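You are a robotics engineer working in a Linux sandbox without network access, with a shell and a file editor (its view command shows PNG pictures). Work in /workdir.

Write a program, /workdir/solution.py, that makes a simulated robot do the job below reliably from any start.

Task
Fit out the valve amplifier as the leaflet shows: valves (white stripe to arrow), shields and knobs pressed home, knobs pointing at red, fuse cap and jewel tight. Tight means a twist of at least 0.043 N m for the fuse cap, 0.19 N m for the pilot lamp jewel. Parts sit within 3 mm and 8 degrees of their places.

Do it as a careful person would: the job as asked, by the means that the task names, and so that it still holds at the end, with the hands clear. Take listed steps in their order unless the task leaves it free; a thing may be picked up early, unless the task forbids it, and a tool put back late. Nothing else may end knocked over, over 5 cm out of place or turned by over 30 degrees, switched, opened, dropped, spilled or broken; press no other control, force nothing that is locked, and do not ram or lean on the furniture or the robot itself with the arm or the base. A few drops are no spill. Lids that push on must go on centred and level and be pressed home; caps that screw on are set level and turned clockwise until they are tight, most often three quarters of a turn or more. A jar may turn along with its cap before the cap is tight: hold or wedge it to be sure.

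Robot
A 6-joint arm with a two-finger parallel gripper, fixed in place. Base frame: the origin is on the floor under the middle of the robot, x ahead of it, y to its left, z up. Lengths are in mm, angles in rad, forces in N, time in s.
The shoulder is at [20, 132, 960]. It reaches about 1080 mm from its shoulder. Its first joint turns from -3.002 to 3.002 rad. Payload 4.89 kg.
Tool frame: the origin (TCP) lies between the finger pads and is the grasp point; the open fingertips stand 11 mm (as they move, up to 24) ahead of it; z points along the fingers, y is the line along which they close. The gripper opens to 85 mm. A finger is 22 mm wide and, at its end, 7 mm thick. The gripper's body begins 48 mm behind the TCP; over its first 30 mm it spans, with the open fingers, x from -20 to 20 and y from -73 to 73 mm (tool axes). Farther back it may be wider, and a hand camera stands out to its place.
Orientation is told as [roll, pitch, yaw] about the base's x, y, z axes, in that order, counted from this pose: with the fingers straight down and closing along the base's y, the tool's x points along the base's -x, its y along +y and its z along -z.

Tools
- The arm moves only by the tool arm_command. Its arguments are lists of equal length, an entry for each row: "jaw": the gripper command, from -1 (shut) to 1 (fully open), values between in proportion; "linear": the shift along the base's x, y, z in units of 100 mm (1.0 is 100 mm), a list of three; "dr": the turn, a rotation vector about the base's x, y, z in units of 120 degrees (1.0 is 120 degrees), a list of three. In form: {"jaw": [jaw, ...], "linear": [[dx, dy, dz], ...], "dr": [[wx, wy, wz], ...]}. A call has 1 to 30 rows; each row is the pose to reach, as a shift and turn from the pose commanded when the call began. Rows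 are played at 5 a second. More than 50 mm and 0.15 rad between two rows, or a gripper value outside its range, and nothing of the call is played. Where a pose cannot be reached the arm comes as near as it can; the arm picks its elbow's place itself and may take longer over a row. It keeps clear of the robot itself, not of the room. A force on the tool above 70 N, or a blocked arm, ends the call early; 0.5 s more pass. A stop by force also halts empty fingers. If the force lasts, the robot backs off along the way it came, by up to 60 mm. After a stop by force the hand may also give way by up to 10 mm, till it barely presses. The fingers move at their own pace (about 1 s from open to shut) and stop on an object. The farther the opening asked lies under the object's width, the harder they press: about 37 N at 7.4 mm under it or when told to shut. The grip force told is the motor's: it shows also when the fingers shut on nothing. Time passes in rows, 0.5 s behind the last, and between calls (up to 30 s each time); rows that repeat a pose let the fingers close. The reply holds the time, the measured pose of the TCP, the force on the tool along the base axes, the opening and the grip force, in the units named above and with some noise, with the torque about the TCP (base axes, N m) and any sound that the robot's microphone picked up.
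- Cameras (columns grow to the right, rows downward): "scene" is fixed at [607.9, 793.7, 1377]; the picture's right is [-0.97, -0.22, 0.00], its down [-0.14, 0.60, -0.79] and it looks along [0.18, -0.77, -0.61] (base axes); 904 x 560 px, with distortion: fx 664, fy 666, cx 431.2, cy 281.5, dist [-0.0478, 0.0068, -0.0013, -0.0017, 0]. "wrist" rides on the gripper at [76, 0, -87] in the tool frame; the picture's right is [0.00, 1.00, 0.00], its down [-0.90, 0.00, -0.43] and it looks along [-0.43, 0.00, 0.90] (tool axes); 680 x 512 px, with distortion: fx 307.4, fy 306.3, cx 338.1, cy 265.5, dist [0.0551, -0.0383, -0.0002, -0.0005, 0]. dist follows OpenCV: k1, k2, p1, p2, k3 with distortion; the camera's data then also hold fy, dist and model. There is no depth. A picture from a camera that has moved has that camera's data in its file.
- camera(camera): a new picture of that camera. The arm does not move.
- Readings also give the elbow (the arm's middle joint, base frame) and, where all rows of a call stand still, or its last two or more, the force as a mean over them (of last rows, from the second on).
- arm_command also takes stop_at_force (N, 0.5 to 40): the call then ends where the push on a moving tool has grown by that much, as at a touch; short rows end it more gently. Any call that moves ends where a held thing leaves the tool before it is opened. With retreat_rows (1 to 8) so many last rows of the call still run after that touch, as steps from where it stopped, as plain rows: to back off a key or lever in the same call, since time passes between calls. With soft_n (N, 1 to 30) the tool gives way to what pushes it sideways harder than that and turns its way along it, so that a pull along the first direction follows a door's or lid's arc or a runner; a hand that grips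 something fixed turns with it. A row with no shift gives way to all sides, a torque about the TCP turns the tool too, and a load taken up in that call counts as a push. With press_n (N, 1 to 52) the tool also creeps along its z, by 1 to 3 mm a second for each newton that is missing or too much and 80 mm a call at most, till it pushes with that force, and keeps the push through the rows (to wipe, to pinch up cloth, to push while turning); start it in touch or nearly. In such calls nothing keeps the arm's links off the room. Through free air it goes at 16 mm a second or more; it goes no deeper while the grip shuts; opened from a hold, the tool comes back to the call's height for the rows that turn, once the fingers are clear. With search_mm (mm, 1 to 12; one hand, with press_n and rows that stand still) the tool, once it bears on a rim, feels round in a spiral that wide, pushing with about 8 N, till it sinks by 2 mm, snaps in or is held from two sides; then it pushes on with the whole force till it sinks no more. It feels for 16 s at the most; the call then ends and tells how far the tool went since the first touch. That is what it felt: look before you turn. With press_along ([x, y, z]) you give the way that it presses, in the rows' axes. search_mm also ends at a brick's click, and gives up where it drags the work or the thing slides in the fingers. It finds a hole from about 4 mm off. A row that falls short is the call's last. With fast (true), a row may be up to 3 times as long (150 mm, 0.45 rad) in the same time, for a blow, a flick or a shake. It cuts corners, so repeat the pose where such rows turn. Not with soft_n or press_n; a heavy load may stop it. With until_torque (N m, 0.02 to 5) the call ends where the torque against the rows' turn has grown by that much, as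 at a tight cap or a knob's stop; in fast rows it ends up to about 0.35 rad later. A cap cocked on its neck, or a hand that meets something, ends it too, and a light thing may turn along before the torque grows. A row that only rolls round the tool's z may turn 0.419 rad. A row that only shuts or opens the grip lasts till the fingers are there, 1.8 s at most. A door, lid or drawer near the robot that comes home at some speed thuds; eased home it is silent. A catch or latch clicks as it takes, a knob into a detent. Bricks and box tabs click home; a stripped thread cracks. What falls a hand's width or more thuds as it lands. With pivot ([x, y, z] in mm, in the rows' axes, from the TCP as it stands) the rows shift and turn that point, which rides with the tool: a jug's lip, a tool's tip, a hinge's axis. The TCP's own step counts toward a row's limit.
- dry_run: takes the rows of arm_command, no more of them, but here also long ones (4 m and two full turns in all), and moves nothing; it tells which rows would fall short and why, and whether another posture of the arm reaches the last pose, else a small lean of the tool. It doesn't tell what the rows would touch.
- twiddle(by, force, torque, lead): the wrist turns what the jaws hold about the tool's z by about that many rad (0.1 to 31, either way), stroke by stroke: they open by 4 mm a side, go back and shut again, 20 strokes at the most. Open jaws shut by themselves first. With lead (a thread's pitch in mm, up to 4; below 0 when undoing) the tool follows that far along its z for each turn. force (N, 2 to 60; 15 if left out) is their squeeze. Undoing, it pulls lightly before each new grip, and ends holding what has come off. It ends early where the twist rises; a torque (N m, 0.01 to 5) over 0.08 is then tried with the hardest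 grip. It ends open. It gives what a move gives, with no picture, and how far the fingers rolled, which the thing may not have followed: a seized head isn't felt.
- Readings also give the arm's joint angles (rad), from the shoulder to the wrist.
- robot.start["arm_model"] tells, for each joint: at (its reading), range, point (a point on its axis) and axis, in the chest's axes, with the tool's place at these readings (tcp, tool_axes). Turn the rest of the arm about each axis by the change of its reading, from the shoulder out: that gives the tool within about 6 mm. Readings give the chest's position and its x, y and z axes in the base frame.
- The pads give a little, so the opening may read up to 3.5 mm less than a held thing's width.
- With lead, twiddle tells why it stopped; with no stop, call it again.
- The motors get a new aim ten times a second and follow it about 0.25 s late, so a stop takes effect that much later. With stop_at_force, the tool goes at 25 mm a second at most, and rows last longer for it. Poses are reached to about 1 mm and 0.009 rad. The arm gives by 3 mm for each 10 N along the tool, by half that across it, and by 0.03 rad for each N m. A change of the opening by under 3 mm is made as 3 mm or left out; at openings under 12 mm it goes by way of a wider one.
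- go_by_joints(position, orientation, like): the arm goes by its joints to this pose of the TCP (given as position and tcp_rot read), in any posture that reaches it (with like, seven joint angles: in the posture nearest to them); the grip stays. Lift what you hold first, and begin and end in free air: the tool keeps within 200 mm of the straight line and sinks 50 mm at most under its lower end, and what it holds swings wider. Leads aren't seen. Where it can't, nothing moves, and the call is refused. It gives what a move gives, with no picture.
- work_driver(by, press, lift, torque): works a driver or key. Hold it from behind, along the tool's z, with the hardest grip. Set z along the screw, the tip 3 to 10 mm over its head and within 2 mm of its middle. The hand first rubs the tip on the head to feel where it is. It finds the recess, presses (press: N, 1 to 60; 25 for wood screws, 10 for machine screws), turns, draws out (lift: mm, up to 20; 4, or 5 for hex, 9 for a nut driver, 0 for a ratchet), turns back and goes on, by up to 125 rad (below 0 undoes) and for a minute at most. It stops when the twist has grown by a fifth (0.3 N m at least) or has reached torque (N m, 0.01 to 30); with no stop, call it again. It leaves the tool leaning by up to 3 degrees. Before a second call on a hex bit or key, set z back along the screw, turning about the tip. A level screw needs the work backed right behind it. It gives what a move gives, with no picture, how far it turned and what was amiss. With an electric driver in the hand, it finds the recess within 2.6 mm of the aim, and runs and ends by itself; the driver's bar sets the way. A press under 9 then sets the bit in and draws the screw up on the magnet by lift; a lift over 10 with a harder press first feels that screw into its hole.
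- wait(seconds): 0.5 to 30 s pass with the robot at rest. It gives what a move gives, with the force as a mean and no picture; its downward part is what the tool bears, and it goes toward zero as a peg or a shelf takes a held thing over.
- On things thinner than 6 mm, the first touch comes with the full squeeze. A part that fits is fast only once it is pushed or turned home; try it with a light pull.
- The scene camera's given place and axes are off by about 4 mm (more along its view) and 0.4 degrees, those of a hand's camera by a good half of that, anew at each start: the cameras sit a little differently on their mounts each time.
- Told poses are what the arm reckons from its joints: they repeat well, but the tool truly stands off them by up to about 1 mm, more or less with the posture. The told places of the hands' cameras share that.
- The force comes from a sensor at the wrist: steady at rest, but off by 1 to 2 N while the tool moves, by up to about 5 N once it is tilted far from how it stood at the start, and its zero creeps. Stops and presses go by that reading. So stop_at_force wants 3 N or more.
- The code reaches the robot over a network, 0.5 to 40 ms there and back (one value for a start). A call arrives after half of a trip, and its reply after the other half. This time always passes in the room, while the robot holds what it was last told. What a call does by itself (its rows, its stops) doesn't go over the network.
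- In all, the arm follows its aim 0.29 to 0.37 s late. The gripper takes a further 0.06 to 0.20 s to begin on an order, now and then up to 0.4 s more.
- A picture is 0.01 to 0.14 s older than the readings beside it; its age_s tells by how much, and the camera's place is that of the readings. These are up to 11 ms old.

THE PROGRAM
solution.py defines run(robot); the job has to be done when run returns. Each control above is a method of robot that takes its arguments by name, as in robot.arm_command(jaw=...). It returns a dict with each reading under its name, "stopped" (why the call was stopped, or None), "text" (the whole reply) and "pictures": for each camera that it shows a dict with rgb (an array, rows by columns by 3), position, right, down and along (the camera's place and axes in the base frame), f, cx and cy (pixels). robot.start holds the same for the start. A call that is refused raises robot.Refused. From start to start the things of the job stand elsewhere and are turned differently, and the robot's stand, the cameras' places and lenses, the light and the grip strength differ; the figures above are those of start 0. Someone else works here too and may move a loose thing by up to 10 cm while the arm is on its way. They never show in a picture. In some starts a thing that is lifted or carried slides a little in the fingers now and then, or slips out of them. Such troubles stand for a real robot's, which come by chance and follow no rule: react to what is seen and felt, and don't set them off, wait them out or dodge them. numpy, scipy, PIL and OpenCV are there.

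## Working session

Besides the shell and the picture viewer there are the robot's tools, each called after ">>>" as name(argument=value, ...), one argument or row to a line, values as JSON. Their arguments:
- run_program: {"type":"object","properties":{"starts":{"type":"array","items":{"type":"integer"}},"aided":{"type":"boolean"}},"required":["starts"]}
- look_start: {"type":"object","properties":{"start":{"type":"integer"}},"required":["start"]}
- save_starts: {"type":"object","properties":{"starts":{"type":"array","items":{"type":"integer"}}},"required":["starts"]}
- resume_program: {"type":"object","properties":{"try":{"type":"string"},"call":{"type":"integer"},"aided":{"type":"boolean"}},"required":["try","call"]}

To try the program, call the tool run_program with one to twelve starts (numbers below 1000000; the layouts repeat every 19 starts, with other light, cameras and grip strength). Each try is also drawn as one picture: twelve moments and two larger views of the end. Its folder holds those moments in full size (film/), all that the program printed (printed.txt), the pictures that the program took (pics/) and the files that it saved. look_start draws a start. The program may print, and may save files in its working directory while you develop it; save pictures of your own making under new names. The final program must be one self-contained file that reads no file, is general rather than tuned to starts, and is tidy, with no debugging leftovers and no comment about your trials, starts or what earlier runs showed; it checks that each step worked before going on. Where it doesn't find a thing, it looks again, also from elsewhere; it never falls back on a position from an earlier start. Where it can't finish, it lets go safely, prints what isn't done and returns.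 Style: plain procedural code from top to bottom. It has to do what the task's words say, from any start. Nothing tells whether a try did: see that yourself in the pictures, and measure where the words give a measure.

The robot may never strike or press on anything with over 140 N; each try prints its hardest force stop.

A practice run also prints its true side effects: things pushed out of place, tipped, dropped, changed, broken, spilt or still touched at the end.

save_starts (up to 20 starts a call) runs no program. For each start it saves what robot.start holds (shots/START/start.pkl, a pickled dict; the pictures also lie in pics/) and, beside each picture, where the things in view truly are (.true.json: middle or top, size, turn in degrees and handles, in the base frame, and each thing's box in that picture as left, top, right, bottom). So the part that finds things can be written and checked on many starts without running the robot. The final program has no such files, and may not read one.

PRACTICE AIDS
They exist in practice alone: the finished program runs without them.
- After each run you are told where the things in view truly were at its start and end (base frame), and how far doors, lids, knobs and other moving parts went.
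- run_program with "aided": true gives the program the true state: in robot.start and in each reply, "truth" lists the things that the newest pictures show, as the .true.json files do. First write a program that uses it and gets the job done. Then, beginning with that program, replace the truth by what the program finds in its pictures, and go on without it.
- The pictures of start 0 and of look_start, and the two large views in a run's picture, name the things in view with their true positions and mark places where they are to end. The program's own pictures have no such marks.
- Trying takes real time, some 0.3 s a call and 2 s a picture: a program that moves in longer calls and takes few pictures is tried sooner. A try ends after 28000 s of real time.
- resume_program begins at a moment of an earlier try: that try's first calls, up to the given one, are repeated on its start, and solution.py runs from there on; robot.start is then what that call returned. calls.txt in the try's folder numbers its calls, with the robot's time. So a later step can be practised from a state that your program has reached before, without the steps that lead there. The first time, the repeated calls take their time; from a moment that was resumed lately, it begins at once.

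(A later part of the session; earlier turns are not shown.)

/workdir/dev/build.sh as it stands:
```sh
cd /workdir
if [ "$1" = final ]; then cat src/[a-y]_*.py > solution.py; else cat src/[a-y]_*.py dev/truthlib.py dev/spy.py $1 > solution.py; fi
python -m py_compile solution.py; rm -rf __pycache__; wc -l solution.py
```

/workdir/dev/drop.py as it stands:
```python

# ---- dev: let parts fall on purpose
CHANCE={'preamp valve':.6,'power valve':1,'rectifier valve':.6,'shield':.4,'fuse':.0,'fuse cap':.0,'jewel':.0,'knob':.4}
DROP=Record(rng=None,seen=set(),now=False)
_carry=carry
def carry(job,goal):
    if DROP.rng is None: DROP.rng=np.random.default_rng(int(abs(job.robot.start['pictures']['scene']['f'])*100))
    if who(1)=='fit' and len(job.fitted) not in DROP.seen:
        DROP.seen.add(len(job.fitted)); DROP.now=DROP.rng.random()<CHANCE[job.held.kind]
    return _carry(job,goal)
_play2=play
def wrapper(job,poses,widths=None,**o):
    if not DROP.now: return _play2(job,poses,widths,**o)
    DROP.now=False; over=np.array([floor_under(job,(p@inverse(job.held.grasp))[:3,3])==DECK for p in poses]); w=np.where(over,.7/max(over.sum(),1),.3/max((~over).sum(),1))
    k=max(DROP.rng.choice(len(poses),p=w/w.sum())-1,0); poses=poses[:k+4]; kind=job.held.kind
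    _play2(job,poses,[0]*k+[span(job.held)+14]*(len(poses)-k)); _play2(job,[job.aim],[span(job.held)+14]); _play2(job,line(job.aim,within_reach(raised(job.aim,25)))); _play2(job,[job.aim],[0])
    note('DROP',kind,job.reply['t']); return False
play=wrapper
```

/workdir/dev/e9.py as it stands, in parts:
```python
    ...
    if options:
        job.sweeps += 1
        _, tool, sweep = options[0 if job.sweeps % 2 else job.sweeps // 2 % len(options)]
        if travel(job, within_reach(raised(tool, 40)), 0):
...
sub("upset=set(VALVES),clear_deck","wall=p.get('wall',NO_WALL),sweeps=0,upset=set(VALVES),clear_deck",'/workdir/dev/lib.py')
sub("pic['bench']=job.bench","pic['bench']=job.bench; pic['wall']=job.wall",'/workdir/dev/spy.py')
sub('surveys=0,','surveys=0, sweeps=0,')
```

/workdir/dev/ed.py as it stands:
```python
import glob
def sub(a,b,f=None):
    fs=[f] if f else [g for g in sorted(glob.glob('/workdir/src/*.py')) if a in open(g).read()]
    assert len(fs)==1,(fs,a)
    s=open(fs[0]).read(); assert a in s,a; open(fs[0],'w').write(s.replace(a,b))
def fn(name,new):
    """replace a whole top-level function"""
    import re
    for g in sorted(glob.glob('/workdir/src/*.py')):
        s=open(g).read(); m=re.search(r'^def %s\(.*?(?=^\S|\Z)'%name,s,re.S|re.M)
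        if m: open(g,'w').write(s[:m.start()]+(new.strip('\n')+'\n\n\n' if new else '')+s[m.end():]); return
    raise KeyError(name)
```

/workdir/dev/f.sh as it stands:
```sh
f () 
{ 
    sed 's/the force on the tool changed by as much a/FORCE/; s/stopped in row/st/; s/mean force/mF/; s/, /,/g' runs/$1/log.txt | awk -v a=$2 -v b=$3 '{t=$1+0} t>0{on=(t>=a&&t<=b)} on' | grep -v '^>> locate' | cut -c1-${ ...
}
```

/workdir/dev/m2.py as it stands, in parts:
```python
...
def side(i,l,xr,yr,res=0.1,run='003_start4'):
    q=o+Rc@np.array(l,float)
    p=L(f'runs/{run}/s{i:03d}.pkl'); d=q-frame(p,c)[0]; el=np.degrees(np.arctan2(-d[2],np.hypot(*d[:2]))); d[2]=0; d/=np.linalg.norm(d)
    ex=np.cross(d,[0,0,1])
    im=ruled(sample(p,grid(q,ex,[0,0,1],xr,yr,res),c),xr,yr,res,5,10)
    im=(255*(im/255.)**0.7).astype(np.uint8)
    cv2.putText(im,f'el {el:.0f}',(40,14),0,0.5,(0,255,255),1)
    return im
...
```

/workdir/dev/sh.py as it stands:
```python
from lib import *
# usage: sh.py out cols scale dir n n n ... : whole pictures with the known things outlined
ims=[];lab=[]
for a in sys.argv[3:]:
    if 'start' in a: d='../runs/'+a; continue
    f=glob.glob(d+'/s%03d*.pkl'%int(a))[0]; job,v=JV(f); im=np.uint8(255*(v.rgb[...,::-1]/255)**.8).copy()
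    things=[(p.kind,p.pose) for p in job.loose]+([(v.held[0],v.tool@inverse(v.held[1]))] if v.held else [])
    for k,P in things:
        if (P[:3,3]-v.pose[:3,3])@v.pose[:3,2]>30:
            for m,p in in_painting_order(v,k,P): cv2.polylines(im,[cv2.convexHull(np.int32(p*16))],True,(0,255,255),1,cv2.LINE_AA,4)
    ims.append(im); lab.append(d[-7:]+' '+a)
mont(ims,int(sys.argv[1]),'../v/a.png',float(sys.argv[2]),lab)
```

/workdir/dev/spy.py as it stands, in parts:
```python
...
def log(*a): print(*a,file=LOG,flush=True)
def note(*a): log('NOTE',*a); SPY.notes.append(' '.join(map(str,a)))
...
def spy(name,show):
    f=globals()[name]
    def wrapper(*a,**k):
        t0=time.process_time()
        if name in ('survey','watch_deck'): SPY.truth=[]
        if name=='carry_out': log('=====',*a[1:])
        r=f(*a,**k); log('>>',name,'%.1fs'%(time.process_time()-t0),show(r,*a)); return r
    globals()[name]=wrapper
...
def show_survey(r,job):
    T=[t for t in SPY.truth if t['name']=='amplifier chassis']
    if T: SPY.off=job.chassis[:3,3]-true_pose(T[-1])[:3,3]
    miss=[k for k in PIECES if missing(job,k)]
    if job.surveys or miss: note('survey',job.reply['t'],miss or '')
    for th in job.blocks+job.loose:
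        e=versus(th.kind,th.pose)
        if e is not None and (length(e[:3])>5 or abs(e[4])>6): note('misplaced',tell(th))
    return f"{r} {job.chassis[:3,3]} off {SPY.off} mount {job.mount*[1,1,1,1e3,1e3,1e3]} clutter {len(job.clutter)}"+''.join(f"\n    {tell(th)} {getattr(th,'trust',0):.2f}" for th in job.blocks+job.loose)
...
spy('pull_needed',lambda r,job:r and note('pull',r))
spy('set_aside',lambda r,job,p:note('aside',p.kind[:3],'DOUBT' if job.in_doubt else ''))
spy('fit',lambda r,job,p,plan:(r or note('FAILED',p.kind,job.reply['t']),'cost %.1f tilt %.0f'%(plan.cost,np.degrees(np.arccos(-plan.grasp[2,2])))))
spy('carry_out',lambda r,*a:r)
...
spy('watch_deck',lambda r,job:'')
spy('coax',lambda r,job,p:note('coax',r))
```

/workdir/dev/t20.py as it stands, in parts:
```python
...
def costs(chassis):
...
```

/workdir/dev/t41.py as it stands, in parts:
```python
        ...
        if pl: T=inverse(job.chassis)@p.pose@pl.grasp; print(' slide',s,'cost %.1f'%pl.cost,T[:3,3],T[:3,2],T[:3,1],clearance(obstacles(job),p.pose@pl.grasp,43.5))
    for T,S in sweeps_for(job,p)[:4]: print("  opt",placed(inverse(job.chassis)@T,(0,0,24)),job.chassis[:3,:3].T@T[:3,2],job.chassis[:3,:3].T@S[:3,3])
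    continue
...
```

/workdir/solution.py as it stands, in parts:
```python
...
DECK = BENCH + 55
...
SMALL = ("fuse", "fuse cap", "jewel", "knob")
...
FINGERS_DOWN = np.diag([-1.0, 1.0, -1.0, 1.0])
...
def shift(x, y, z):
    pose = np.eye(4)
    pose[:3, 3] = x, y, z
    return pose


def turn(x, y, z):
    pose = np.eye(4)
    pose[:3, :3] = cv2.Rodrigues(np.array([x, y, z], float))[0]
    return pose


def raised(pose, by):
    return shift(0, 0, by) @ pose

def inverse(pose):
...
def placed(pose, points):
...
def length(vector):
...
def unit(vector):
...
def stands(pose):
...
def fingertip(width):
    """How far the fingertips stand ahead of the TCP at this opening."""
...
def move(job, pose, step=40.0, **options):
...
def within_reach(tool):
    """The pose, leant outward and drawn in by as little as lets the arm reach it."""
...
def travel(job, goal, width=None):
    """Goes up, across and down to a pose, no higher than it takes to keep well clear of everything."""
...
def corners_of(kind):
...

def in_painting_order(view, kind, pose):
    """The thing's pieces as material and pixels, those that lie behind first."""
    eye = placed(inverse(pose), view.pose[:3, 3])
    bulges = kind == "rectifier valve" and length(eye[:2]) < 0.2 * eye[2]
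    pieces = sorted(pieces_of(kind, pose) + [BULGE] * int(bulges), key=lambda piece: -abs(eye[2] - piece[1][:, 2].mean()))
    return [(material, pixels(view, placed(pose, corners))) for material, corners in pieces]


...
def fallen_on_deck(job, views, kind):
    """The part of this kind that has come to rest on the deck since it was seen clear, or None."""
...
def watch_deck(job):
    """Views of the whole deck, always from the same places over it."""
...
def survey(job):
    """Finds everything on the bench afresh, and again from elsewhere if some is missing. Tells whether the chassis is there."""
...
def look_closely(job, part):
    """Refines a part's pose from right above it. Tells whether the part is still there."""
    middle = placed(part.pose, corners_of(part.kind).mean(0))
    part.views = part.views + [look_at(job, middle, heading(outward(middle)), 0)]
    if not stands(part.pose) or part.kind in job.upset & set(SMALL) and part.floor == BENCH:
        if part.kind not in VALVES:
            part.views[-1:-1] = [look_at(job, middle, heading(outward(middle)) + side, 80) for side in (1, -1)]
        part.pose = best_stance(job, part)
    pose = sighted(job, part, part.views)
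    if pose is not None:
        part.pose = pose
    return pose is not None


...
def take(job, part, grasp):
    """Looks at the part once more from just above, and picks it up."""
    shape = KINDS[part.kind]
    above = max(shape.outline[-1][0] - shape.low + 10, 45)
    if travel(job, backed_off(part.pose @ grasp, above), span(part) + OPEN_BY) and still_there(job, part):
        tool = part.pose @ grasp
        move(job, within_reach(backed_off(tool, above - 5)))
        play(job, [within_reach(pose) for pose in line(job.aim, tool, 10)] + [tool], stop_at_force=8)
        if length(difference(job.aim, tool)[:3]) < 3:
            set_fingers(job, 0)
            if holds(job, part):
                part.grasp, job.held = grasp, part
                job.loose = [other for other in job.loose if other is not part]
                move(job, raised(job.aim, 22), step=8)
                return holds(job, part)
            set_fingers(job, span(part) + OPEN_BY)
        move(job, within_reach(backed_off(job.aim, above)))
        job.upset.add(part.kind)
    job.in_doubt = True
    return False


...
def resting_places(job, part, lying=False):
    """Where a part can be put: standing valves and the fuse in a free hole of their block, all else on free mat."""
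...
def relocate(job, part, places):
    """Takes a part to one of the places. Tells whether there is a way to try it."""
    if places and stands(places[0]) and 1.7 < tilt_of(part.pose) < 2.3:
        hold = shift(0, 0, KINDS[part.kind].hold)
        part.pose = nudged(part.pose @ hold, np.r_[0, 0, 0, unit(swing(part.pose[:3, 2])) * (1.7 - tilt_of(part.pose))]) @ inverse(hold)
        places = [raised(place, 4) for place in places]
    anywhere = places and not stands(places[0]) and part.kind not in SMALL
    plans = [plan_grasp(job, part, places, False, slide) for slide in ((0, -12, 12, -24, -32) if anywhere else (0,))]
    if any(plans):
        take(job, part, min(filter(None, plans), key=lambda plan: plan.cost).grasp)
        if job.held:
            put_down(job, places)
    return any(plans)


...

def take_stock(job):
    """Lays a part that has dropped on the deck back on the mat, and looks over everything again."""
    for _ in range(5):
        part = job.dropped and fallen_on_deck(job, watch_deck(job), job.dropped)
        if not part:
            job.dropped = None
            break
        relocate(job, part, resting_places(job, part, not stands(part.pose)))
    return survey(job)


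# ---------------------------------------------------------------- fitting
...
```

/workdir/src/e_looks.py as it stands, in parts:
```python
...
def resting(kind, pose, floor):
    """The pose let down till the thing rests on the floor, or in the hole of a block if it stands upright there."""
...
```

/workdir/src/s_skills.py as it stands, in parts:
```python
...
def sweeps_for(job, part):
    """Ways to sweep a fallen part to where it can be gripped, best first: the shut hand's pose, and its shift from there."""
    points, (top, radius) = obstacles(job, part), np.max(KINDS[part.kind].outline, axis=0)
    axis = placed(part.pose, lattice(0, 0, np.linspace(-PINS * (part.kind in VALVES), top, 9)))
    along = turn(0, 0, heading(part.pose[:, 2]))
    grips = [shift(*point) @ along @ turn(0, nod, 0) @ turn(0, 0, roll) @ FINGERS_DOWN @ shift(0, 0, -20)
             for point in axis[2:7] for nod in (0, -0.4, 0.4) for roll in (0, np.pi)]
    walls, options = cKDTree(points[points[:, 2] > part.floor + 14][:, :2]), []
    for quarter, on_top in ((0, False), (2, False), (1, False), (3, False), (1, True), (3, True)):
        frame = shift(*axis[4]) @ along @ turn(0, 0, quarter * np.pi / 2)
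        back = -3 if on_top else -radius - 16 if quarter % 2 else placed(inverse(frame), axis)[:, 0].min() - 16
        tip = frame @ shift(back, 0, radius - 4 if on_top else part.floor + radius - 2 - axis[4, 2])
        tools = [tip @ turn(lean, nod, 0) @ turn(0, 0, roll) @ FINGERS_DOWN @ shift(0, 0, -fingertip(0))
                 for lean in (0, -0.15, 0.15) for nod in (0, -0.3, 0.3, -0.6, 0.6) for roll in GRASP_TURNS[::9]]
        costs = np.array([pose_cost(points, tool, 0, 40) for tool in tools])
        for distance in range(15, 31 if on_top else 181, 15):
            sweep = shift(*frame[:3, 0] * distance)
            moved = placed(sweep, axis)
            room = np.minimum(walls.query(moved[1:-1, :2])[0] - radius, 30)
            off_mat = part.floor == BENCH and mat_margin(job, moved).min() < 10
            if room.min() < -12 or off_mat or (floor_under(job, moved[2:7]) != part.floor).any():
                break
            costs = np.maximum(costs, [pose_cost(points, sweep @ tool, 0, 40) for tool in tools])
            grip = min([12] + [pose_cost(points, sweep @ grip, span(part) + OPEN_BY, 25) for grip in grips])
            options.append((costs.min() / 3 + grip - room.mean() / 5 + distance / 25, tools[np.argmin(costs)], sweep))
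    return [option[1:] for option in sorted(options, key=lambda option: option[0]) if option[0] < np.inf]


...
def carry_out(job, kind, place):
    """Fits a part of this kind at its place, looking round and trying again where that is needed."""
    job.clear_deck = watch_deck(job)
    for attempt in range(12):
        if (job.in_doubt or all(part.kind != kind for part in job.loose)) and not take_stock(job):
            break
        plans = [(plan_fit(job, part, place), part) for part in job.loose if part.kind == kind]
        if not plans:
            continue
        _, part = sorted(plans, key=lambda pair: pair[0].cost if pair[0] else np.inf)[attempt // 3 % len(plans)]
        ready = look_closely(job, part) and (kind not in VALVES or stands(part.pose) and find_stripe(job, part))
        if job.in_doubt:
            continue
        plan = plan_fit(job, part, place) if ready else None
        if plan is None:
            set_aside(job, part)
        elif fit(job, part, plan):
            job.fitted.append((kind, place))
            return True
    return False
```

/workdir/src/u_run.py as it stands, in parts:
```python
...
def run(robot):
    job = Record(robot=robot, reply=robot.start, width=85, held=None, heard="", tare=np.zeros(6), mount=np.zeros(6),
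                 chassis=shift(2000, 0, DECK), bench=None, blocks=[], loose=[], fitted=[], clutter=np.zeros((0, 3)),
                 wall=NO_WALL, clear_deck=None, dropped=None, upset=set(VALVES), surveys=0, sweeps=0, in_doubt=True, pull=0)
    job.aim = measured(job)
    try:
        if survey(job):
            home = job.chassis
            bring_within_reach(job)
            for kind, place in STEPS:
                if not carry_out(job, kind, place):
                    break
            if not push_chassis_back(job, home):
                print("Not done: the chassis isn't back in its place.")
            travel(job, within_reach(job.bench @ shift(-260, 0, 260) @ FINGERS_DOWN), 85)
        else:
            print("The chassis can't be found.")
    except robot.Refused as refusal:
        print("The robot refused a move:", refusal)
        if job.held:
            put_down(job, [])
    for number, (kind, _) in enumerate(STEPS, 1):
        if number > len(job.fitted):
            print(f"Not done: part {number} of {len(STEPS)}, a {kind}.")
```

```bash
cd /workdir/dev; python - <<'E'
from ed import *
sub('''        back = -3 if on_top else -radius - 16 if quarter % 2 else placed(inverse(frame), axis)[:, 0].min() - 16
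        tip = frame @ shift(back, 0, radius - 4 if on_top else part.floor + radius - 2 - axis[4, 2])
        tools = [tip @ turn(lean, nod, 0) @ turn(0, 0, roll) @ FINGERS_DOWN @ shift(0, 0, -fingertip(0))
                 for lean''','''        back = -2 if on_top else -radius - 12 if quarter % 2 else placed(inverse(frame), axis)[:, 0].min() - 12
        tip = frame @ shift(back, 0, radius - 4 if on_top else part.floor + radius - 2 - axis[4, 2])
        tools = [tip @ shift(-3 * abs(np.cos(roll)), 0, 0) @ turn(lean, nod, 0) @ turn(0, 0, roll) @ FINGERS_DOWN @ shift(0, 0, -fingertip(0))
                 for lean''')
sub('''            options.append((costs.min() / 3 + grip - room.mean() / 5 + distance / 25, tools[np.argmin(costs)], sweep))
    return [option[1:] for option in sorted(options, key=lambda option: option[0]) if option[0] < np.inf]
''','''            options.append(Record(cost=costs.min() / 3 + grip - room.mean() / 5 + distance / 25, frees=grip < 12,
                                  tool=tools[np.argmin(costs)], by=sweep))
    return sorted((option for option in options if option.cost < np.inf), key=lambda option: option.cost)
''')
sub('''to where it can be gripped, best first: the shut hand's pose, and its shift from there."""''','''with the shut fingers to where it can be gripped, the best first."""''')
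fn('coax','''
def coax(job, sweeps):
    """Pushes or rolls a fallen part out of a tight spot, mostly by the best of these sweeps."""
    job.sweeps, job.misses = job.sweeps + 1, []
    sweep = sweeps[0 if job.sweeps % 3 else job.sweeps % len(sweeps)]
    if travel(job, within_reach(raised(sweep.tool, 40)), 0):
        move(job, sweep.tool, step=5, stop_at_force=4)
        move(job, sweep.by @ job.aim, step=4, stop_at_force=10)
        move(job, within_reach(shift(*-3 * unit(sweep.by[:3, 3])) @ raised(job.aim, 40)), step=10)
''')
fn('set_aside','''
def move_away(job, part, spot=None):
    """Takes a part to a resting place, farther from the spot if one is given, and standing if that can be done."""
    for lying in (False,) if stands(part.pose) else (True,) if part.floor == DECK else (False, True):
        places = [place for place in resting_places(job, part, lying)
                  if spot is None or length(place[:3, 3] - spot) > length(part.pose[:3, 3] - spot) + 20]
        if places and relocate(job, part, places):
            return True
    return False


def set_aside(job, part):
    """Puts a part where it is easy to take. Failing that, sweeps it into the open or moves a neighbour out of the way."""
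    spot = middle_of(part)
    missed = sum(length(spot - miss) < 15 for miss in job.misses) > 1
    if not missed and move_away(job, part):
        return
    sweeps = [] if stands(part.pose) and part.kind not in SMALL else sweeps_for(job, part)
    if not any(sweep.frees for sweep in sweeps):
        for other in sorted(job.loose, key=lambda other: length(middle_of(other) - spot)):
            if other is not part and length(middle_of(other) - spot) < 130 and (not look_closely(job, other) or move_away(job, other, spot)):
                return
    if sweeps:
        coax(job, sweeps)
    job.in_doubt, job.misses = True, []
''')
sub("    job.sweeps, job.misses = job.sweeps + 1, []\n","    job.sweeps += 1\n")
fn('take_stock','''
def take_stock(job):
    """Lays a part that has dropped on the deck back on the mat, and looks over everything again."""
    for _ in range(12):
        part = job.dropped and fallen_on_deck(job, watch_deck(job), job.dropped)
        if not part:
            job.dropped = None
            return survey(job)
        set_aside(job, part)
    return False
''')
sub('''        job.upset.add(part.kind)
    job.in_doubt = True
    return False''','''        job.upset.add(part.kind)
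        job.misses.append(middle_of(part))
    job.in_doubt = True
    return False''')
sub('if places and stands(places[0]) and 1.7','if stands(places[0]) and 1.7')
sub('anywhere = places and not stands','anywhere = not stands')
sub('''def in_painting_order(''','''def middle_of(part):
    return placed(part.pose, corners_of(part.kind).mean(0))


def in_painting_order(''')
sub('''    middle = placed(part.pose, corners_of(part.kind).mean(0))
    part.views''','''    middle = middle_of(part)
    part.views''')
sub('sweeps=0,','sweeps=0, misses=[],',"/workdir/src/u_run.py")
sub("spy('coax',lambda r,job,p:note('coax',r))","spy('coax',lambda r,job,p:note('coax',p[0].frees,p[0].by[:2,3]))",'/workdir/dev/spy.py')
sub("spy('set_aside',lambda r,job,p:note('aside',p.kind[:3],'DOUBT' if job.in_doubt else ''))","spy('set_aside',lambda r,job,p:note('aside'+'?'*job.in_doubt))",'/workdir/dev/spy.py')
sub("note('FAILED',p.kind,job.reply['t'])","note('FAIL',p.kind[:6],int(job.reply['t']))",'/workdir/dev/spy.py')
sub("note('survey',job.reply['t'],miss or '')","note('survey',*miss)",'/workdir/dev/spy.py')
sub("note('DROP',kind,job.reply['t'])","log('NOTE DROP',kind,job.reply['t']); SPY.notes.append('DROP')",'/workdir/dev/drop.py')
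sub("'fuse':.0,'fuse cap':.0,'jewel':.0,'knob':.4","'fuse':.5,'fuse cap':.7,'jewel':.7,'knob':.4",'/workdir/dev/drop.py')
sub("'preamp valve':.6,'power valve':1,'rectifier valve':.6,'shield':.4","'preamp valve':.25,'power valve':.8,'rectifier valve':.6,'shield':.4",'/workdir/dev/drop.py')
E
sed -i 's/for T,S in sweeps_for(job,p)\[:4\]/for T,S in [(o.tool,o.by) for o in sweeps_for(job,p)[:2]]/' t41.py; export OMP_NUM_THREADS=1; python t41.py; cd ..; sh dev/build.sh dev/drop.py; python -m pyflakes solution.py | head
```

```text
022_start57 1.7814617156982422 [[-0.24  0.97  0.08]
 [48.89 26.96 15.58]]
  opt [ 28.66 108.74  13.75] [ 0.  0. -1.] [ 18.01 -72.81   0.  ]
  opt [ 28.66 108.74  13.75] [ 0.  0. -1.] [ 21.61 -87.37   0.  ]
022_start61 1.6125361919403076 [[ 0.04  1.   -0.02]
 [32.28  3.22 16.18]]
 slide -24 cost 12.0 [44.76 20.76 29.1 ] [-0.65  0.14 -0.74] [-0.75  0.04  0.66] 3.2611771976319153
  opt [35.27 87.65 13.75] [-0.15  0.01 -0.99] [  -3.72 -104.93    0.  ]
  opt [35.27 87.65 13.75] [-0.15  0.01 -0.99] [ -3.19 -89.94   0.  ]
022_start59 1.4654197692871094 [[ 0.1  -0.98  0.14]
 [34.93 77.63 15.59]]
 slide 0 cost 10.2 [48.71 28.15 35.93] [-0.51  0.34 -0.79] [-0.84 -0.01  0.54] 4.679876532349866
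 slide 12 cost 7.9 [50.29 18.59 38.18] [-0.53  0.22 -0.82] [-0.84 -0.01  0.54] 7.833187967591628
  opt [ 32.28 102.86  13.75] [-0.18  0.28 -0.94] [  6.27 -59.67   0.  ]
  opt [ 32.28 102.86  13.75] [-0.18  0.28 -0.94] [  7.84 -74.59   0.  ]
1742 solution.py
python3.13: No module named pyflakes
```

```bash
cd /workdir/dev; python - <<'E'
from ed import *
sub('''            job.fitted.append((kind, place))
            return True
''','''            job.fitted.append((kind, place))
            return True
        elif kind == "fuse cap" and kind in job.upset:
            turn_over(job, job.loose[-1:])
''')
sub('''def take_stock(job):''','''def turn_over(job, part):
    """Stands a part on its other end, by way of its side. A cap that lies looks the same at both ends."""
    part.pose = resting(part.kind, part.pose @ turn(0, np.pi, 0), part.floor)
    for _ in range(2):
        if job.in_doubt or not move_away(job, job.loose[-1]):
            job.in_doubt = True


def take_stock(job):''')
sub('''        elif kind == "fuse cap" and kind in job.upset:
            turn_over(job, job.loose[-1:])''','''        elif kind == "fuse cap" and kind in job.upset and not job.in_doubt:
            turn_over(job, job.loose[-1])''')
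E
cd ..; sh dev/build.sh dev/drop.py
```

```text
1752 solution.py
```

>>> run_program(
  starts=[57,58,61,62,64,68],
  aided=true,
)

```text
start 57: the program ran to its end; ended at 1400 s after 607 calls; force stops 0; side effects: none; picture: runs/023_start57/film.png
truly, at the start (base frame, mm): amplifier chassis middle [856.0, 202.0, 801.0], turned 87.0 degrees; mains fuse middle [686.0, 50.0, 760.0], turned -84.0 degrees; preamp valve middle [706.0, 303.0, 781.0], turned -66.0 degrees; preamp valve middle [705.0, 123.0, 781.0], turned -126.0 degrees; valve shield middle [794.0, -62.0, 773.0], turned -118.0 degrees; valve shield middle [680.0, -184.0, 773.0], turned -76.0 degrees; power valve middle [707.0, 363.0, 790.0], turned -106.0 degrees; power valve middle [705.0, 183.0, 790.0], turned -51.0 degrees; rectifier valve middle [706.0, 243.0, 797.0], turned -116.0 degrees; fuse cap middle [639.0, 144.0, 748.0], turned -155.0 degrees; pilot lamp jewel middle [618.0, -61.0, 748.0], turned -74.0 degrees; pointer knob middle [640.0, 361.0, 748.0], turned -46.0 degrees; pointer knob middle [634.0, 288.0, 748.0], turned -139.0 degrees; pointer knob middle [641.0, 206.0, 748.0], turned -16.0 degrees; fuse block middle [686.0, 50.0, 748.0], turned -84.0 degrees; valve block middle [706.0, 243.0, 750.0], turned -91.0 degrees
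truly, at the end (base frame, mm): amplifier chassis middle [856.0, 202.0, 801.0], turned 87.0 degrees; mains fuse middle [686.0, 50.0, 760.0], turned -84.0 degrees; valve shield middle [853.0, 127.0, 829.0], turned -15.0 degrees; valve shield middle [850.0, 57.0, 829.0], turned -58.0 degrees; power valve middle [720.0, 352.0, 803.0], turned -123.0 degrees; power valve middle [857.0, 197.0, 830.0], turned 88.0 degrees; rectifier valve middle [706.0, 243.0, 797.0], turned -116.0 degrees; fuse cap middle [639.0, 144.0, 748.0], turned -155.0 degrees; pilot lamp jewel middle [618.0, -61.0, 748.0], turned -74.0 degrees; pointer knob middle [640.0, 361.0, 748.0], turned -46.0 degrees; pointer knob middle [634.0, 288.0, 748.0], turned -139.0 degrees; pointer knob middle [641.0, 206.0, 748.0], turned -16.0 degrees; valve block middle [706.0, 243.0, 750.0], turned -91.0 degrees; fuse block middle [686.0, 50.0, 748.0], turned -84.0 degrees; white patch lead middle [705.0, 550.0, 743.0]
Not done: part 6 of 13, a power valve.
Not done: part 7 of 13, a rectifier valve.
Not done: part 8 of 13, a fuse.
Not done: part 9 of 13, a fuse cap.
Not done: part 10 of 13, a jewel.
Not done: part 11 of 13, a knob.
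Not done: part 12 of 13, a knob.
Not done: part 13 of 13, a knob.
358.7 travel<carry heard: thud; DROP; FAIL power  364; survey; misplaced power valve [720.7 357.  760. ] t0 err [  -0.9   -3.7   13.5 -123.     0. ]; nostripe 442.6; survey; misplaced power valve [720.5 355.5 760. ] t0 err [  -0.7   -2.2   13.5 -123.     0. ]; nostripe 542.8; survey; misplaced power valve [720.2 356.8 760. ] t0 err [  -0.4   -3.5   13.5 -123.     0. ]; nostripe 660.5; survey; misplaced power valve [719.7 353.7 760. ] t0 err [   0.1   -0.4   13.5 -123.     0. ]; nostripe 718.8; survey; misplaced power valve [720.3 356.4 760. ] t0 err [  -0.5   -3.    13.5 -123.     0. ]; nostripe 775.6; survey; misplaced power valve [720.2 355.8 760. ] t0 err [  -0.3   -2.3   13.5 -123.     0. ]; nostripe 833.1; survey; misplaced power valve [720.  355.3 760. ] t0 err [  -0.2   -2.    13.5 -123.     0. ]; nostripe 891.9; survey; misplaced power valve [721.1 356.9 760. ] t0 err [  -1.3   -3.6   13.5 -123.     0. ]; nostripe 950.0; survey; misplaced power valve [720.2 355.5 760. ] t0 err [  -0.3   -2.2   13.5 -123.     0. ]; nostripe 1055.0; survey; misplaced power valve [720.3 355.2 760. ] t0 err [  -0.5   -2.    13.5 -123.     0. ]; nostripe 1113.0; survey; misplaced power valve [720.8 353.8 760. ] t0 err [  -0.9   -0.4   13.5 -123.     0. ]; nostripe 1172.8; survey; misplaced power valve [720.3 354.9 760. ] t0 err [  -0.6   -1.6   13.5 -123.     0. ]; nostripe 1231.8; survey; misplaced power valve [720.2 354.8 760. ] t0 err [  -0.4   -1.4   13.5 -123.     0. ]; nostripe 1331. | cpu 269

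start 58: the program ran to its end; ended at 1649 s after 786 calls; force stops 0; side effects: none; picture: runs/023_start58/film.png
truly, at the start (base frame, mm): amplifier chassis middle [950.0, 146.0, 801.0], turned -95.0 degrees; mains fuse middle [679.0, 206.0, 760.0], turned -71.0 degrees; preamp valve middle [785.0, 322.0, 781.0], turned -63.0 degrees; preamp valve middle [792.0, 142.0, 781.0], turned -123.0 degrees; valve shield middle [772.0, 67.0, 773.0], turned 38.0 degrees; valve shield middle [781.0, -57.0, 773.0], turned 89.0 degrees; power valve middle [817.0, 496.0, 755.0], turned 130.0 degrees; power valve middle [790.0, 202.0, 790.0], turned -48.0 degrees; rectifier valve middle [788.0, 262.0, 797.0], turned -113.0 degrees; fuse cap middle [682.0, 121.0, 748.0], turned -175.0 degrees; pilot lamp jewel middle [675.0, -17.0, 748.0], turned -2.0 degrees; pointer knob middle [701.0, 436.0, 748.0], turned -48.0 degrees; pointer knob middle [678.0, 355.0, 748.0], turned -105.0 degrees; pointer knob middle [684.0, 276.0, 748.0], turned -21.0 degrees
truly, at the end (base frame, mm): amplifier chassis middle [950.0, 146.0, 801.0], turned -95.0 degrees; mains fuse middle [734.0, -144.0, 743.0], turned 84.0 degrees; valve shield middle [957.0, 221.0, 829.0], turned 66.0 degrees; valve shield middle [964.0, 290.0, 829.0], turned 114.0 degrees; power valve middle [945.0, 86.0, 830.0], turned -92.0 degrees; power valve middle [951.0, 151.0, 830.0], turned -94.0 degrees; rectifier valve middle [937.0, 12.0, 838.0], turned -93.0 degrees; fuse cap middle [682.0, 121.0, 748.0], turned -175.0 degrees; pilot lamp jewel middle [675.0, -17.0, 748.0], turned -2.0 degrees; pointer knob middle [701.0, 436.0, 748.0], turned -48.0 degrees; pointer knob middle [678.0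, 355.0, 748.0], turned -105.0 degrees; pointer knob middle [684.0, 276.0, 748.0], turned -21.0 degrees; fuse block middle [679.0, 206.0, 748.0], turned -71.0 degrees; valve block middle [789.0, 262.0, 750.0], turned -87.0 degrees
Not done: part 8 of 13, a fuse.
Not done: part 9 of 13, a fuse cap.
Not done: part 10 of 13, a jewel.
Not done: part 11 of 13, a knob.
Not done: part 12 of 13, a knob.
Not done: part 13 of 13, a knob.
DROP; FAIL power  357; survey; aside; DROP; FAIL power  563; deck [-0.9  0.7  1.6 -0.  -1.9] 0.83; aside?; survey; aside; 844.0 travel<carry heard: thud; DROP; FAIL rectif 850; deck [ 1.5 -3.3  3.9  0.  -5.9] 0.83; aside?; survey; aside; inhand rectifier valve [ 2.9  1.   0.1  2.8 -0.2] 1054.4; DROP; FAIL fuse 1131; deck [ 0.9  0.6  1.3  0.  21.9] 0.64; aside?; survey; aside; aside; aside; aside; aside; aside; aside; aside; aside; aside; aside | cpu 111

start 61: the program ran to its end; ended at 1176 s after 516 calls; force stops 0; side effects: none; picture: runs/023_start61/film.png
truly, at the start (base frame, mm): amplifier chassis middle [811.0, 227.0, 801.0], turned -87.0 degrees; mains fuse middle [588.0, 245.0, 760.0], turned -90.0 degrees; preamp valve middle [662.0, 380.0, 781.0], turned -65.0 degrees; preamp valve middle [662.0, 200.0, 781.0], turned -125.0 degrees; valve shield middle [647.0, 114.0, 773.0], turned -95.0 degrees; valve shield middle [783.0, -86.0, 773.0], turned -99.0 degrees; power valve middle [662.0, 440.0, 790.0], turned -105.0 degrees; power valve middle [662.0, 260.0, 790.0], turned -50.0 degrees; rectifier valve middle [662.0, 320.0, 797.0], turned -115.0 degrees; fuse cap middle [609.0, 65.0, 748.0], turned -89.0 degrees; pilot lamp jewel middle [716.0, -18.0, 748.0], turned 80.0 degrees; pointer knob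 middle [651.0, 506.0, 748.0], turned 126.0 degrees; pointer knob middle [585.0, 349.0, 748.0], turned -116.0 degrees; pointer knob middle [605.0, 298.0, 748.0], turned 10.0 degrees
truly, at the end (base frame, mm): amplifier chassis middle [811.0, 227.0, 801.0], turned -87.0 degrees; mains fuse middle [588.0, 245.0, 760.0], turned -90.0 degrees; preamp valve middle [807.0, 302.0, 821.0], turned -78.0 degrees; preamp valve middle [804.0, 372.0, 821.0], turned -91.0 degrees; valve shield middle [803.0, 372.0, 829.0], turned -77.0 degrees; valve shield middle [726.0, -139.0, 773.0], turned 46.0 degrees; power valve middle [662.0, 440.0, 790.0], turned -105.0 degrees; power valve middle [662.0, 260.0, 790.0], turned -50.0 degrees; rectifier valve middle [662.0, 320.0, 797.0], turned -115.0 degrees; fuse cap middle [609.0, 65.0, 748.0], turned -89.0 degrees; pilot lamp jewel middle [716.0, -18.0, 748.0], turned 80.0 degrees; pointer knob middle [651.0, 506.0, 748.0], turned 126.0 degrees; pointer knob middle [585.0, 349.0, 748.0], turned -116.0 degrees; pointer knob middle [605.0, 298.0, 748.0], turned 10.0 degrees; valve block middle [662.0, 320.0, 750.0], turned -90.0 degrees; fuse block middle [588.0, 245.0, 748.0], turned -90.0 degrees
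n.py", line 1697, in play
    if r['t']-SPY.since>900: raise RuntimeError('stuck')
                             ^^^^^^^^^^^^^^^^^^^^^^^^^^^
RuntimeError: stuck

inhand preamp valve [ 0.9  0.   0.3 -4.1 -0.1] 107.7; 298.3 travel<carry heard: thud; DROP; FAIL shield 304; survey; aside; 437.0 travel<carry stopped in row 21: the held thing left the tool; the commanded pose is now the measured one; FAIL shield 440; deck [-2.5  4.7 -1.6 -0.  -5.8] 0.75; aside?; survey; aside; inhand shield [ -0.2   1.9   0.4   0.  179.8] 629.2; FAIL shield 670; inhand shield [  0.3   2.3  -0.5   0.  179.7] 689.1; FAIL shield 729; inhand shield [ -0.    1.9   0.3   0.  179.8] 748.5; FAIL shield 789; inhand shield [  0.5   2.6   0.5   0.  179.8] 807.0; FAIL shield 848; inhand shield [  0.7   1.8  -1.    0.  179.7] 866.4; FAIL shield 907; inhand shield [ -0.1   2.8  -0.7   0.  179.7] 925.9; FAIL shield 966; inhand shield [ -0.3   1.9   0.4   0.  180. ] 985.8; 1015.0 travel<carry stopped in row 10: the held thing left the tool; the commanded pose is now the measured one; FAIL shield 1018; deck [-7.8  5.9  8.5  0.  78.1] 0.69; aside?; deck [-7.3  6.   8.6 -0.  82.8] 0.69; aside? | cpu 92

start 62: the program ran to its end; ended at 990 s after 375 calls; force stops 0; side effects: none; picture: runs/023_start62/film.png
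truly, at the start (base frame, mm): amplifier chassis middle [843.0, -137.0, 801.0], turned 81.0 degrees; mains fuse middle [600.0, -222.0, 760.0], turned -85.0 degrees; preamp valve middle [662.0, 30.0, 781.0], turned -65.0 degrees; preamp valve middle [662.0, -150.0, 781.0], turned -125.0 degrees; valve shield middle [676.0, -270.0, 773.0], turned -61.0 degrees; valve shield middle [685.0, -379.0, 773.0], turned 81.0 degrees; power valve middle [823.0, 145.0, 755.0], turned -173.0 degrees; power valve middle [662.0, -90.0, 790.0], turned -50.0 degrees; rectifier valve middle [662.0, -30.0, 797.0], turned -115.0 degrees; fuse cap middle [617.0, -288.0, 748.0], turned -70.0 degrees; pilot lamp jewel middle [592.0, -359.0, 748.0], turned 111.0 degrees; pointer knob middle [688.0, 173.0, 748.0], turned -4.0 degrees; pointer knob middle [593.0, 69.0, 748.0], turned 49.0 degrees; pointer knob middle [589.0, -94.0, 748.0], turned 5.0 degrees; fuse block middle [600.0, -222.0, 748.0], turned -85.0 degrees; valve block middle [662.0, -30.0, 750.0], turned -90.0 degrees
truly, at the end (base frame, mm): amplifier chassis middle [843.0, -137.0, 801.0], turned 81.0 degrees; mains fuse middle [600.0, -222.0, 760.0], turned -85.0 degrees; preamp valve middle [738.0, -56.0, 755.0], turned 13.0 degrees; preamp valve middle [821.0, -281.0, 821.0], turned 82.0 degrees; valve shield middle [676.0, -270.0, 773.0], turned -61.0 degrees; valve shield middle [685.0, -379.0, 773.0], turned 81.0 degrees; power valve middle [823.0, 145.0, 755.0], turned -173.0 degrees; power valve middle [662.0, -149.0, 790.0], turned -59.0 degrees; rectifier valve middle [661.0, 91.0, 797.0], turned -58.0 degrees; fuse cap middle [617.0, -288.0, 748.0], turned -70.0 degrees; pilot lamp jewel middle [592.0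, -359.0, 748.0], turned 111.0 degrees; pointer knob middle [688.0, 173.0, 748.0], turned -4.0 degrees; pointer knob middle [593.0, 69.0, 748.0], turned 49.0 degrees; pointer knob middle [589.0, -94.0, 748.0], turned 5.0 degrees; valve block middle [662.0, -30.0, 750.0], turned -90.0 degrees; fuse block middle [600.0, -222.0, 748.0], turned -85.0 degrees
Not done: part 2 of 13, a preamp valve.
Not done: part 3 of 13, a shield.
Not done: part 4 of 13, a shield.
Not done: part 5 of 13, a power valve.
Not done: part 6 of 13, a power valve.
Not done: part 7 of 13, a rectifier valve.
Not done: part 8 of 13, a fuse.
Not done: part 9 of 13, a fuse cap.
Not done: part 10 of 13, a jewel.
Not done: part 11 of 13, a knob.
Not done: part 12 of 13, a knob.
Not done: part 13 of 13, a knob.
DROP; FAIL preamp 118; survey; aside; aside; coax False [-14.9  -1.7]; aside?; survey; coax False [-14.9  -1.5]; aside?; survey; coax False [-14.9  -1.7]; aside?; survey; coax False [-15.   -0.3]; aside?; survey; misplaced knob [686.4 171.2 740. ] t0 err [   1.1    4.9    0.  -179.7    0. ]; coax False [-15.   -0.6]; aside?; survey; coax False [-15.   -0.1]; aside?; survey; coax False [-15.   -0.1]; aside?; survey; coax False [-15.    0.1]; aside?; survey; coax False [-15.   -0.1]; aside?; survey; coax False [-15.    0.3]; aside? | cpu 250

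start 64: the program ran to its end; ended at 1700 s after 786 calls; force stops 0; side effects: none; picture: runs/023_start64/film.png
truly, at the start (base frame, mm): amplifier chassis middle [918.0, 264.0, 801.0], turned 95.0 degrees; mains fuse middle [696.0, 181.0, 760.0], turned -83.0 degrees; preamp valve middle [762.0, 330.0, 781.0], turned -65.0 degrees; preamp valve middle [762.0, 150.0, 781.0], turned -125.0 degrees; valve shield middle [759.0, 50.0, 773.0], turned 117.0 degrees; valve shield middle [915.0, -33.0, 773.0], turned 89.0 degrees; power valve middle [669.0, 475.0, 755.0], turned 5.0 degrees; power valve middle [762.0, 210.0, 790.0], turned -50.0 degrees; rectifier valve middle [762.0, 270.0, 797.0], turned -115.0 degrees; fuse cap middle [710.0, 119.0, 748.0], turned -86.0 degrees; pilot lamp jewel middle [706.0, -37.0, 748.0], turned 55.0 degrees; pointer knob middle [767.0, 465.0, 748.0], turned 132.0 degrees; pointer knob middle [674.0, 376.0, 748.0], turned -147.0 degrees; pointer knob middle [678.0, 323.0, 748.0], turned -2.0 degrees; fuse block middle [696.0, 181.0, 748.0], turned -83.0 degrees
truly, at the end (base frame, mm): amplifier chassis middle [881.0, 258.0, 801.0], turned 94.0 degrees; mains fuse middle [892.0, 361.0, 812.0], turned -167.0 degrees; preamp valve middle [886.0, 183.0, 821.0], turned 95.0 degrees; valve shield middle [886.0, 183.0, 829.0], turned 44.0 degrees; valve shield middle [890.0, 113.0, 829.0], turned 92.0 degrees; power valve middle [882.0, 253.0, 830.0], turned 96.0 degrees; power valve middle [877.0, 318.0, 830.0], turned 93.0 degrees; rectifier valve middle [873.0, 393.0, 837.0], turned 94.0 degrees; fuse cap middle [792.0, -45.0, 748.0], turned -101.0 degrees; pilot lamp jewel middle [706.0, -37.0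, 748.0], turned 55.0 degrees; pointer knob middle [767.0, 465.0, 748.0], turned 132.0 degrees; pointer knob middle [674.0, 376.0, 748.0], turned -147.0 degrees; pointer knob middle [683.0, -156.0, 748.0], turned 94.0 degrees; fuse block middle [696.0, 181.0, 748.0], turned -83.0 degrees; valve block middle [756.0, 269.0, 750.0], turned -88.0 degrees; white patch lead middle [755.0, 600.0, 743.0]
Not done: part 8 of 13, a fuse.
Not done: part 9 of 13, a fuse cap.
Not done: part 10 of 13, a jewel.
Not done: part 11 of 13, a knob.
Not done: part 12 of 13, a knob.
Not done: part 13 of 13, a knob.
pull 37; aside; aside; survey; inhand preamp valve [-2.   2.5  0.4  1.4 -0.1] 335.2; DROP; FAIL shield 456; survey; aside; DROP; FAIL power  652; survey; aside; DROP; FAIL power  849; deck [ 0.2  0.4 -3.3  0.   6.1] 0.90; aside?; survey; aside; 1171.6 travel<carry heard: thud; DROP; FAIL fuse 1177; survey; misplaced fuse [695.7 182.8 744. ] t0 err [195.8 179.5  52.    0.    0. ]; gone fuse [195.8 179.5  52.    0.    0. ] 1242.5; survey; misplaced fuse [1023.3  303.4  743.1] t90 err [-118.7   67.7   68.8   -0.   -90. ]; gone fuse [-84.2 114.2  56.   -0.   -0. ] 1296.2; survey; misplaced fuse [695.3 182.4 744. ] t0 err [196.  179.9  52.    0.    0. ]; gone fuse [196.  179.9  52.    0.    0. ] 1339.4; survey; misplaced fuse [695.4 183.4 744. ] t0 err [195.9 178.9  52.    0.    0. ]; gone fuse [195.9 178.9  52.    0.    0. ] 1381.7; survey; misplaced fuse [695.4 182.7 744. ] t0 err [196.  179.7  52.    0.    0. ]; gone fuse [196.  179.7  52.    0.    0. ] 1423.5; survey; misplaced fuse [695.7 182.8 744. ] t0 err [195.8 179.5  52.    0.    0. ]; gone fuse [195.8 179.5  52.    0.    0. ] 1465.1; survey; misplaced fuse [695.9 183.3 744. ] t0 err [195.5 179.   52.    0.    0. ]; gone fuse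 [195.5 179.   52.    0.    0. ] 1509.2; survey; misplaced fuse [695.3 182.8 744. ] t0 err [196.  179.5  52.    0.    0. ]; gone fuse [196.  179.5  52.    0.    0. ] 1553.4; survey; misplaced fuse [695.8 183.  744. ] t0 err [195.6 179.4  52.    0.    0. ]; gone fuse [195.6 179.4  52.    0.    0. ] 15 | cpu 208

start 68: the program ran to its end; ended at 1397 s after 579 calls; force stops 0; side effects: none; picture: runs/023_start68/film.png
truly, at the start (base frame, mm): amplifier chassis middle [931.0, 341.0, 801.0], turned 87.0 degrees; mains fuse middle [642.0, 195.0, 760.0], turned -97.0 degrees; preamp valve middle [771.0, 236.0, 774.0], turned -6.0 degrees; preamp valve middle [739.0, 71.0, 755.0], turned 178.0 degrees; valve shield middle [818.0, 108.0, 773.0], turned 62.0 degrees; valve shield middle [805.0, 8.0, 773.0], turned -162.0 degrees; power valve middle [620.0, 386.0, 755.0], turned 88.0 degrees; power valve middle [712.0, 210.0, 790.0], turned -50.0 degrees; rectifier valve middle [712.0, 270.0, 797.0], turned -115.0 degrees; fuse cap middle [720.0, -14.0, 748.0], turned -128.0 degrees; pilot lamp jewel middle [671.0, -8.0, 748.0], turned -83.0 degrees; pointer knob middle [783.0, 376.0, 748.0], turned 104.0 degrees; pointer knob middle [645.0, 443.0, 748.0], turned 56.0 degrees; pointer knob middle [627.0, 307.0, 748.0], turned -32.0 degrees; fuse block middle [642.0, 195.0, 748.0], turned -97.0 degrees; valve block middle [712.0, 270.0, 750.0], turned -90.0 degrees
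truly, at the end (base frame, mm): amplifier chassis middle [816.0, 345.0, 801.0], turned 86.0 degrees; mains fuse middle [639.0, 195.0, 760.0], turned -94.0 degrees; preamp valve middle [805.0, 200.0, 821.0], turned 86.0 degrees; preamp valve middle [810.0, 270.0, 821.0], turned 95.0 degrees; valve shield middle [775.0, 78.0, 773.0], turned 175.0 degrees; valve shield middle [805.0, 200.0, 829.0], turned -146.0 degrees; power valve middle [683.0, 153.0, 790.0], turned -32.0 degrees; power valve middle [687.0, 212.0, 790.0], turned -54.0 degrees; rectifier valve middle [689.0, 271.0, 797.0], turned -119.0 degrees; fuse cap middle [720.0, -14.0, 748.0], turned -128.0 degrees; pilot lamp jewel middle [671.0, -8.0, 748.0], turned -83.0 degrees; pointer knob middle [673.0, 484.0, 748.0], turned 87.0 degrees; pointer knob middle [762.0, -82.0, 748.0], turned 88.0 degrees; pointer knob middle [705.0, -138.0, 748.0], turned 96.0 degrees; valve block middle [689.0, 272.0, 750.0], turned -94.0 degrees; fuse block middle [639.0, 195.0, 748.0], turned -94.0 degrees
Not done: the chassis isn't back in its place.
Not done: part 4 of 13, a shield.
Not done: part 5 of 13, a power valve.
Not done: part 6 of 13, a power valve.
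Not done: part 7 of 13, a rectifier valve.
Not done: part 8 of 13, a fuse.
Not done: part 9 of 13, a fuse cap.
Not done: part 10 of 13, a jewel.
Not done: part 11 of 13, a knob.
Not done: part 12 of 13, a knob.
Not done: part 13 of 13, a knob.
pull 117; aside; aside; aside; aside; aside; survey; aside; 646.0 travel<carry heard: thud; DROP; FAIL shield 652; survey; aside; inhand shield [  0.9  -0.8  -0.1   0.  179.9] 793.7; FAIL shield 834; inhand shield [  1.3   0.1  -0.3   0.  179.9] 853.4; FAIL shield 894; inhand shield [  0.9  -0.5  -0.2   0.  179.7] 912.9; FAIL shield 953; inhand shield [  1.1  -0.7   0.4   0.  179.7] 972.8; FAIL shield 1013; inhand shield [  1.1   0.5  -0.2   0.  179.9] 1032.3; FAIL shield 1073; inhand shield [  1.9  -0.   -0.1   0.  179.8] 1092.6; FAIL shield 1133; inhand shield [  1.6  -0.2  -0.6   0.  179.8] 1152.4; FAIL shield 1193; inhand shield [  1.4  -0.1   0.4   0.  179.6] 1211.7; FAIL shield 1252; inhand shield [  1.6   0.1  -0.3   0.  179.7] 1272.0; FAIL shield 1312; inhand shield [  1.4  -0.6  -0.7   0.  178.6] 1330.4; FAIL shield 1370 | cpu 81
```

```bash
cd /workdir/dev; export OMP_NUM_THREADS=1; . ./f.sh; cd ..; grep -n 'PIC.*at$\|PIC.*close\|NOTE' runs/023_start62/log.txt | cut -d: -f2 | cut -c1-30 | head -24 | tr '\n' ';'; echo; grep -A6 -m1 'travel<coax' runs/023_start62/log.txt | cut -c1-170; grep -A14 'NOTE DROP fuse' runs/023_start64/log.txt | grep PIC | tr '\n' ';'; for s in 61 64 68; do echo; grep -A150 'NOTE DROP shield' runs/023_start$s/log.txt | grep 'PIC.*at$\|look_closely' | cut -c1-90| head -9 | tr '\n' ';'; done
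```

```text
PIC 16 at;PIC 17 at;PIC 18 close;NOTE DROP preamp valve 115.2;NOTE FAIL preamp 118;NOTE survey;PIC 32 at;PIC 33 at;PIC 34 close;PIC 40 at;PIC 41 at;PIC 42 close;NOTE aside;PIC 43 at;PIC 44 at;PIC 45 close;NOTE aside;PIC 46 at;NOTE coax False [-14.9  -1.7];NOTE aside?;NOTE survey;PIC 56 at;NOTE coax False [-14.9  -1.5];NOTE aside?;
327.8 travel<coax 16  [737.5, -15.0, 826.7] e [-0.2, 0.2, -0.2] 0.002 F [-1.1, -1.5, -1.6] Tz 0.12 op 0.0 
330.1 move<coax 10 {'stop_at_force': 4} [737.5, -14.9, 796.9] e [-0.2, 0.3, 10.0] 0.002 F [-1.4, -0.9, -0.2] Tz 0.08 op 0.0 stopped in row 9: the force on the tool change
331.9 move<coax 5 {'stop_at_force': 10} [722.4, -17.1, 797.3] e [-0.2, -0.5, 0.4] 0.0 F [-1.0, -1.0, -1.4] Tz 0.08 op 0.0 
333.8 move<coax 6  [725.6, -16.3, 836.8] e [0.0, -0.1, -0.1] 0.0 F [-1.6, -1.3, -2.0] Tz 0.11 op 0.0 
NOTE coax False [-14.9  -1.7]
>> coax 0.0s None
NOTE aside?
PIC 149 watch;PIC 150 watch;PIC 151 watch;PIC 152 watch;
PIC 57 at;PIC 58 at;PIC 59 at;>> look_closely 0.8s (True, 'shield [785.1 -54.6 760. ] t90 err [-2.5  0.6  1.   0.   0. ];PIC 61 at;>> look_closely 0.1s (True, 'shield [ 684.7 -120.9  740. ] t0 err [-0.3  0.5  0.   0.  -0.;
PIC 71 at;>> look_closely 0.1s (True, 'shield [758.9  54.  740. ] t0 err [ 0.4 -0.8  0.   0.   0. ]';PIC 78 at;>> look_closely 0.6s (True, 'power valve [670.8 446.  756.1] t91 err [ 0.1  0.8 -0.5  0.  ;PIC 80 at;>> look_closely 0.1s (True, 'power valve [750.1 392.2 760. ] t0 err [ -0.7  -0.    0.5 -78;PIC 81 at;PIC 82 at;PIC 83 at;
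PIC 83 at;PIC 84 at;PIC 85 at;>> look_closely 0.8s (True, 'shield [801.4 -29.6 760. ] t90 err [ 0.1  1.5 -0.   0.   0. ];PIC 87 at;>> look_closely 0.1s (True, 'shield [716.6  61.2 740. ] t0 err None');PIC 90 at;>> look_closely 0.1s (True, 'shield [776.8  78.2 740. ] t0 err [  1.   -0.2   0.    0.  18;PIC 93 at;
```

```bash
cd /workdir/dev; export OMP_NUM_THREADS=1; python sh.py 4 0.62 023_start62 46 56 023_start64 149 150 151 152 023_start68 83 84 85 90 023_start61 57 61
```

```text
(no output)
```

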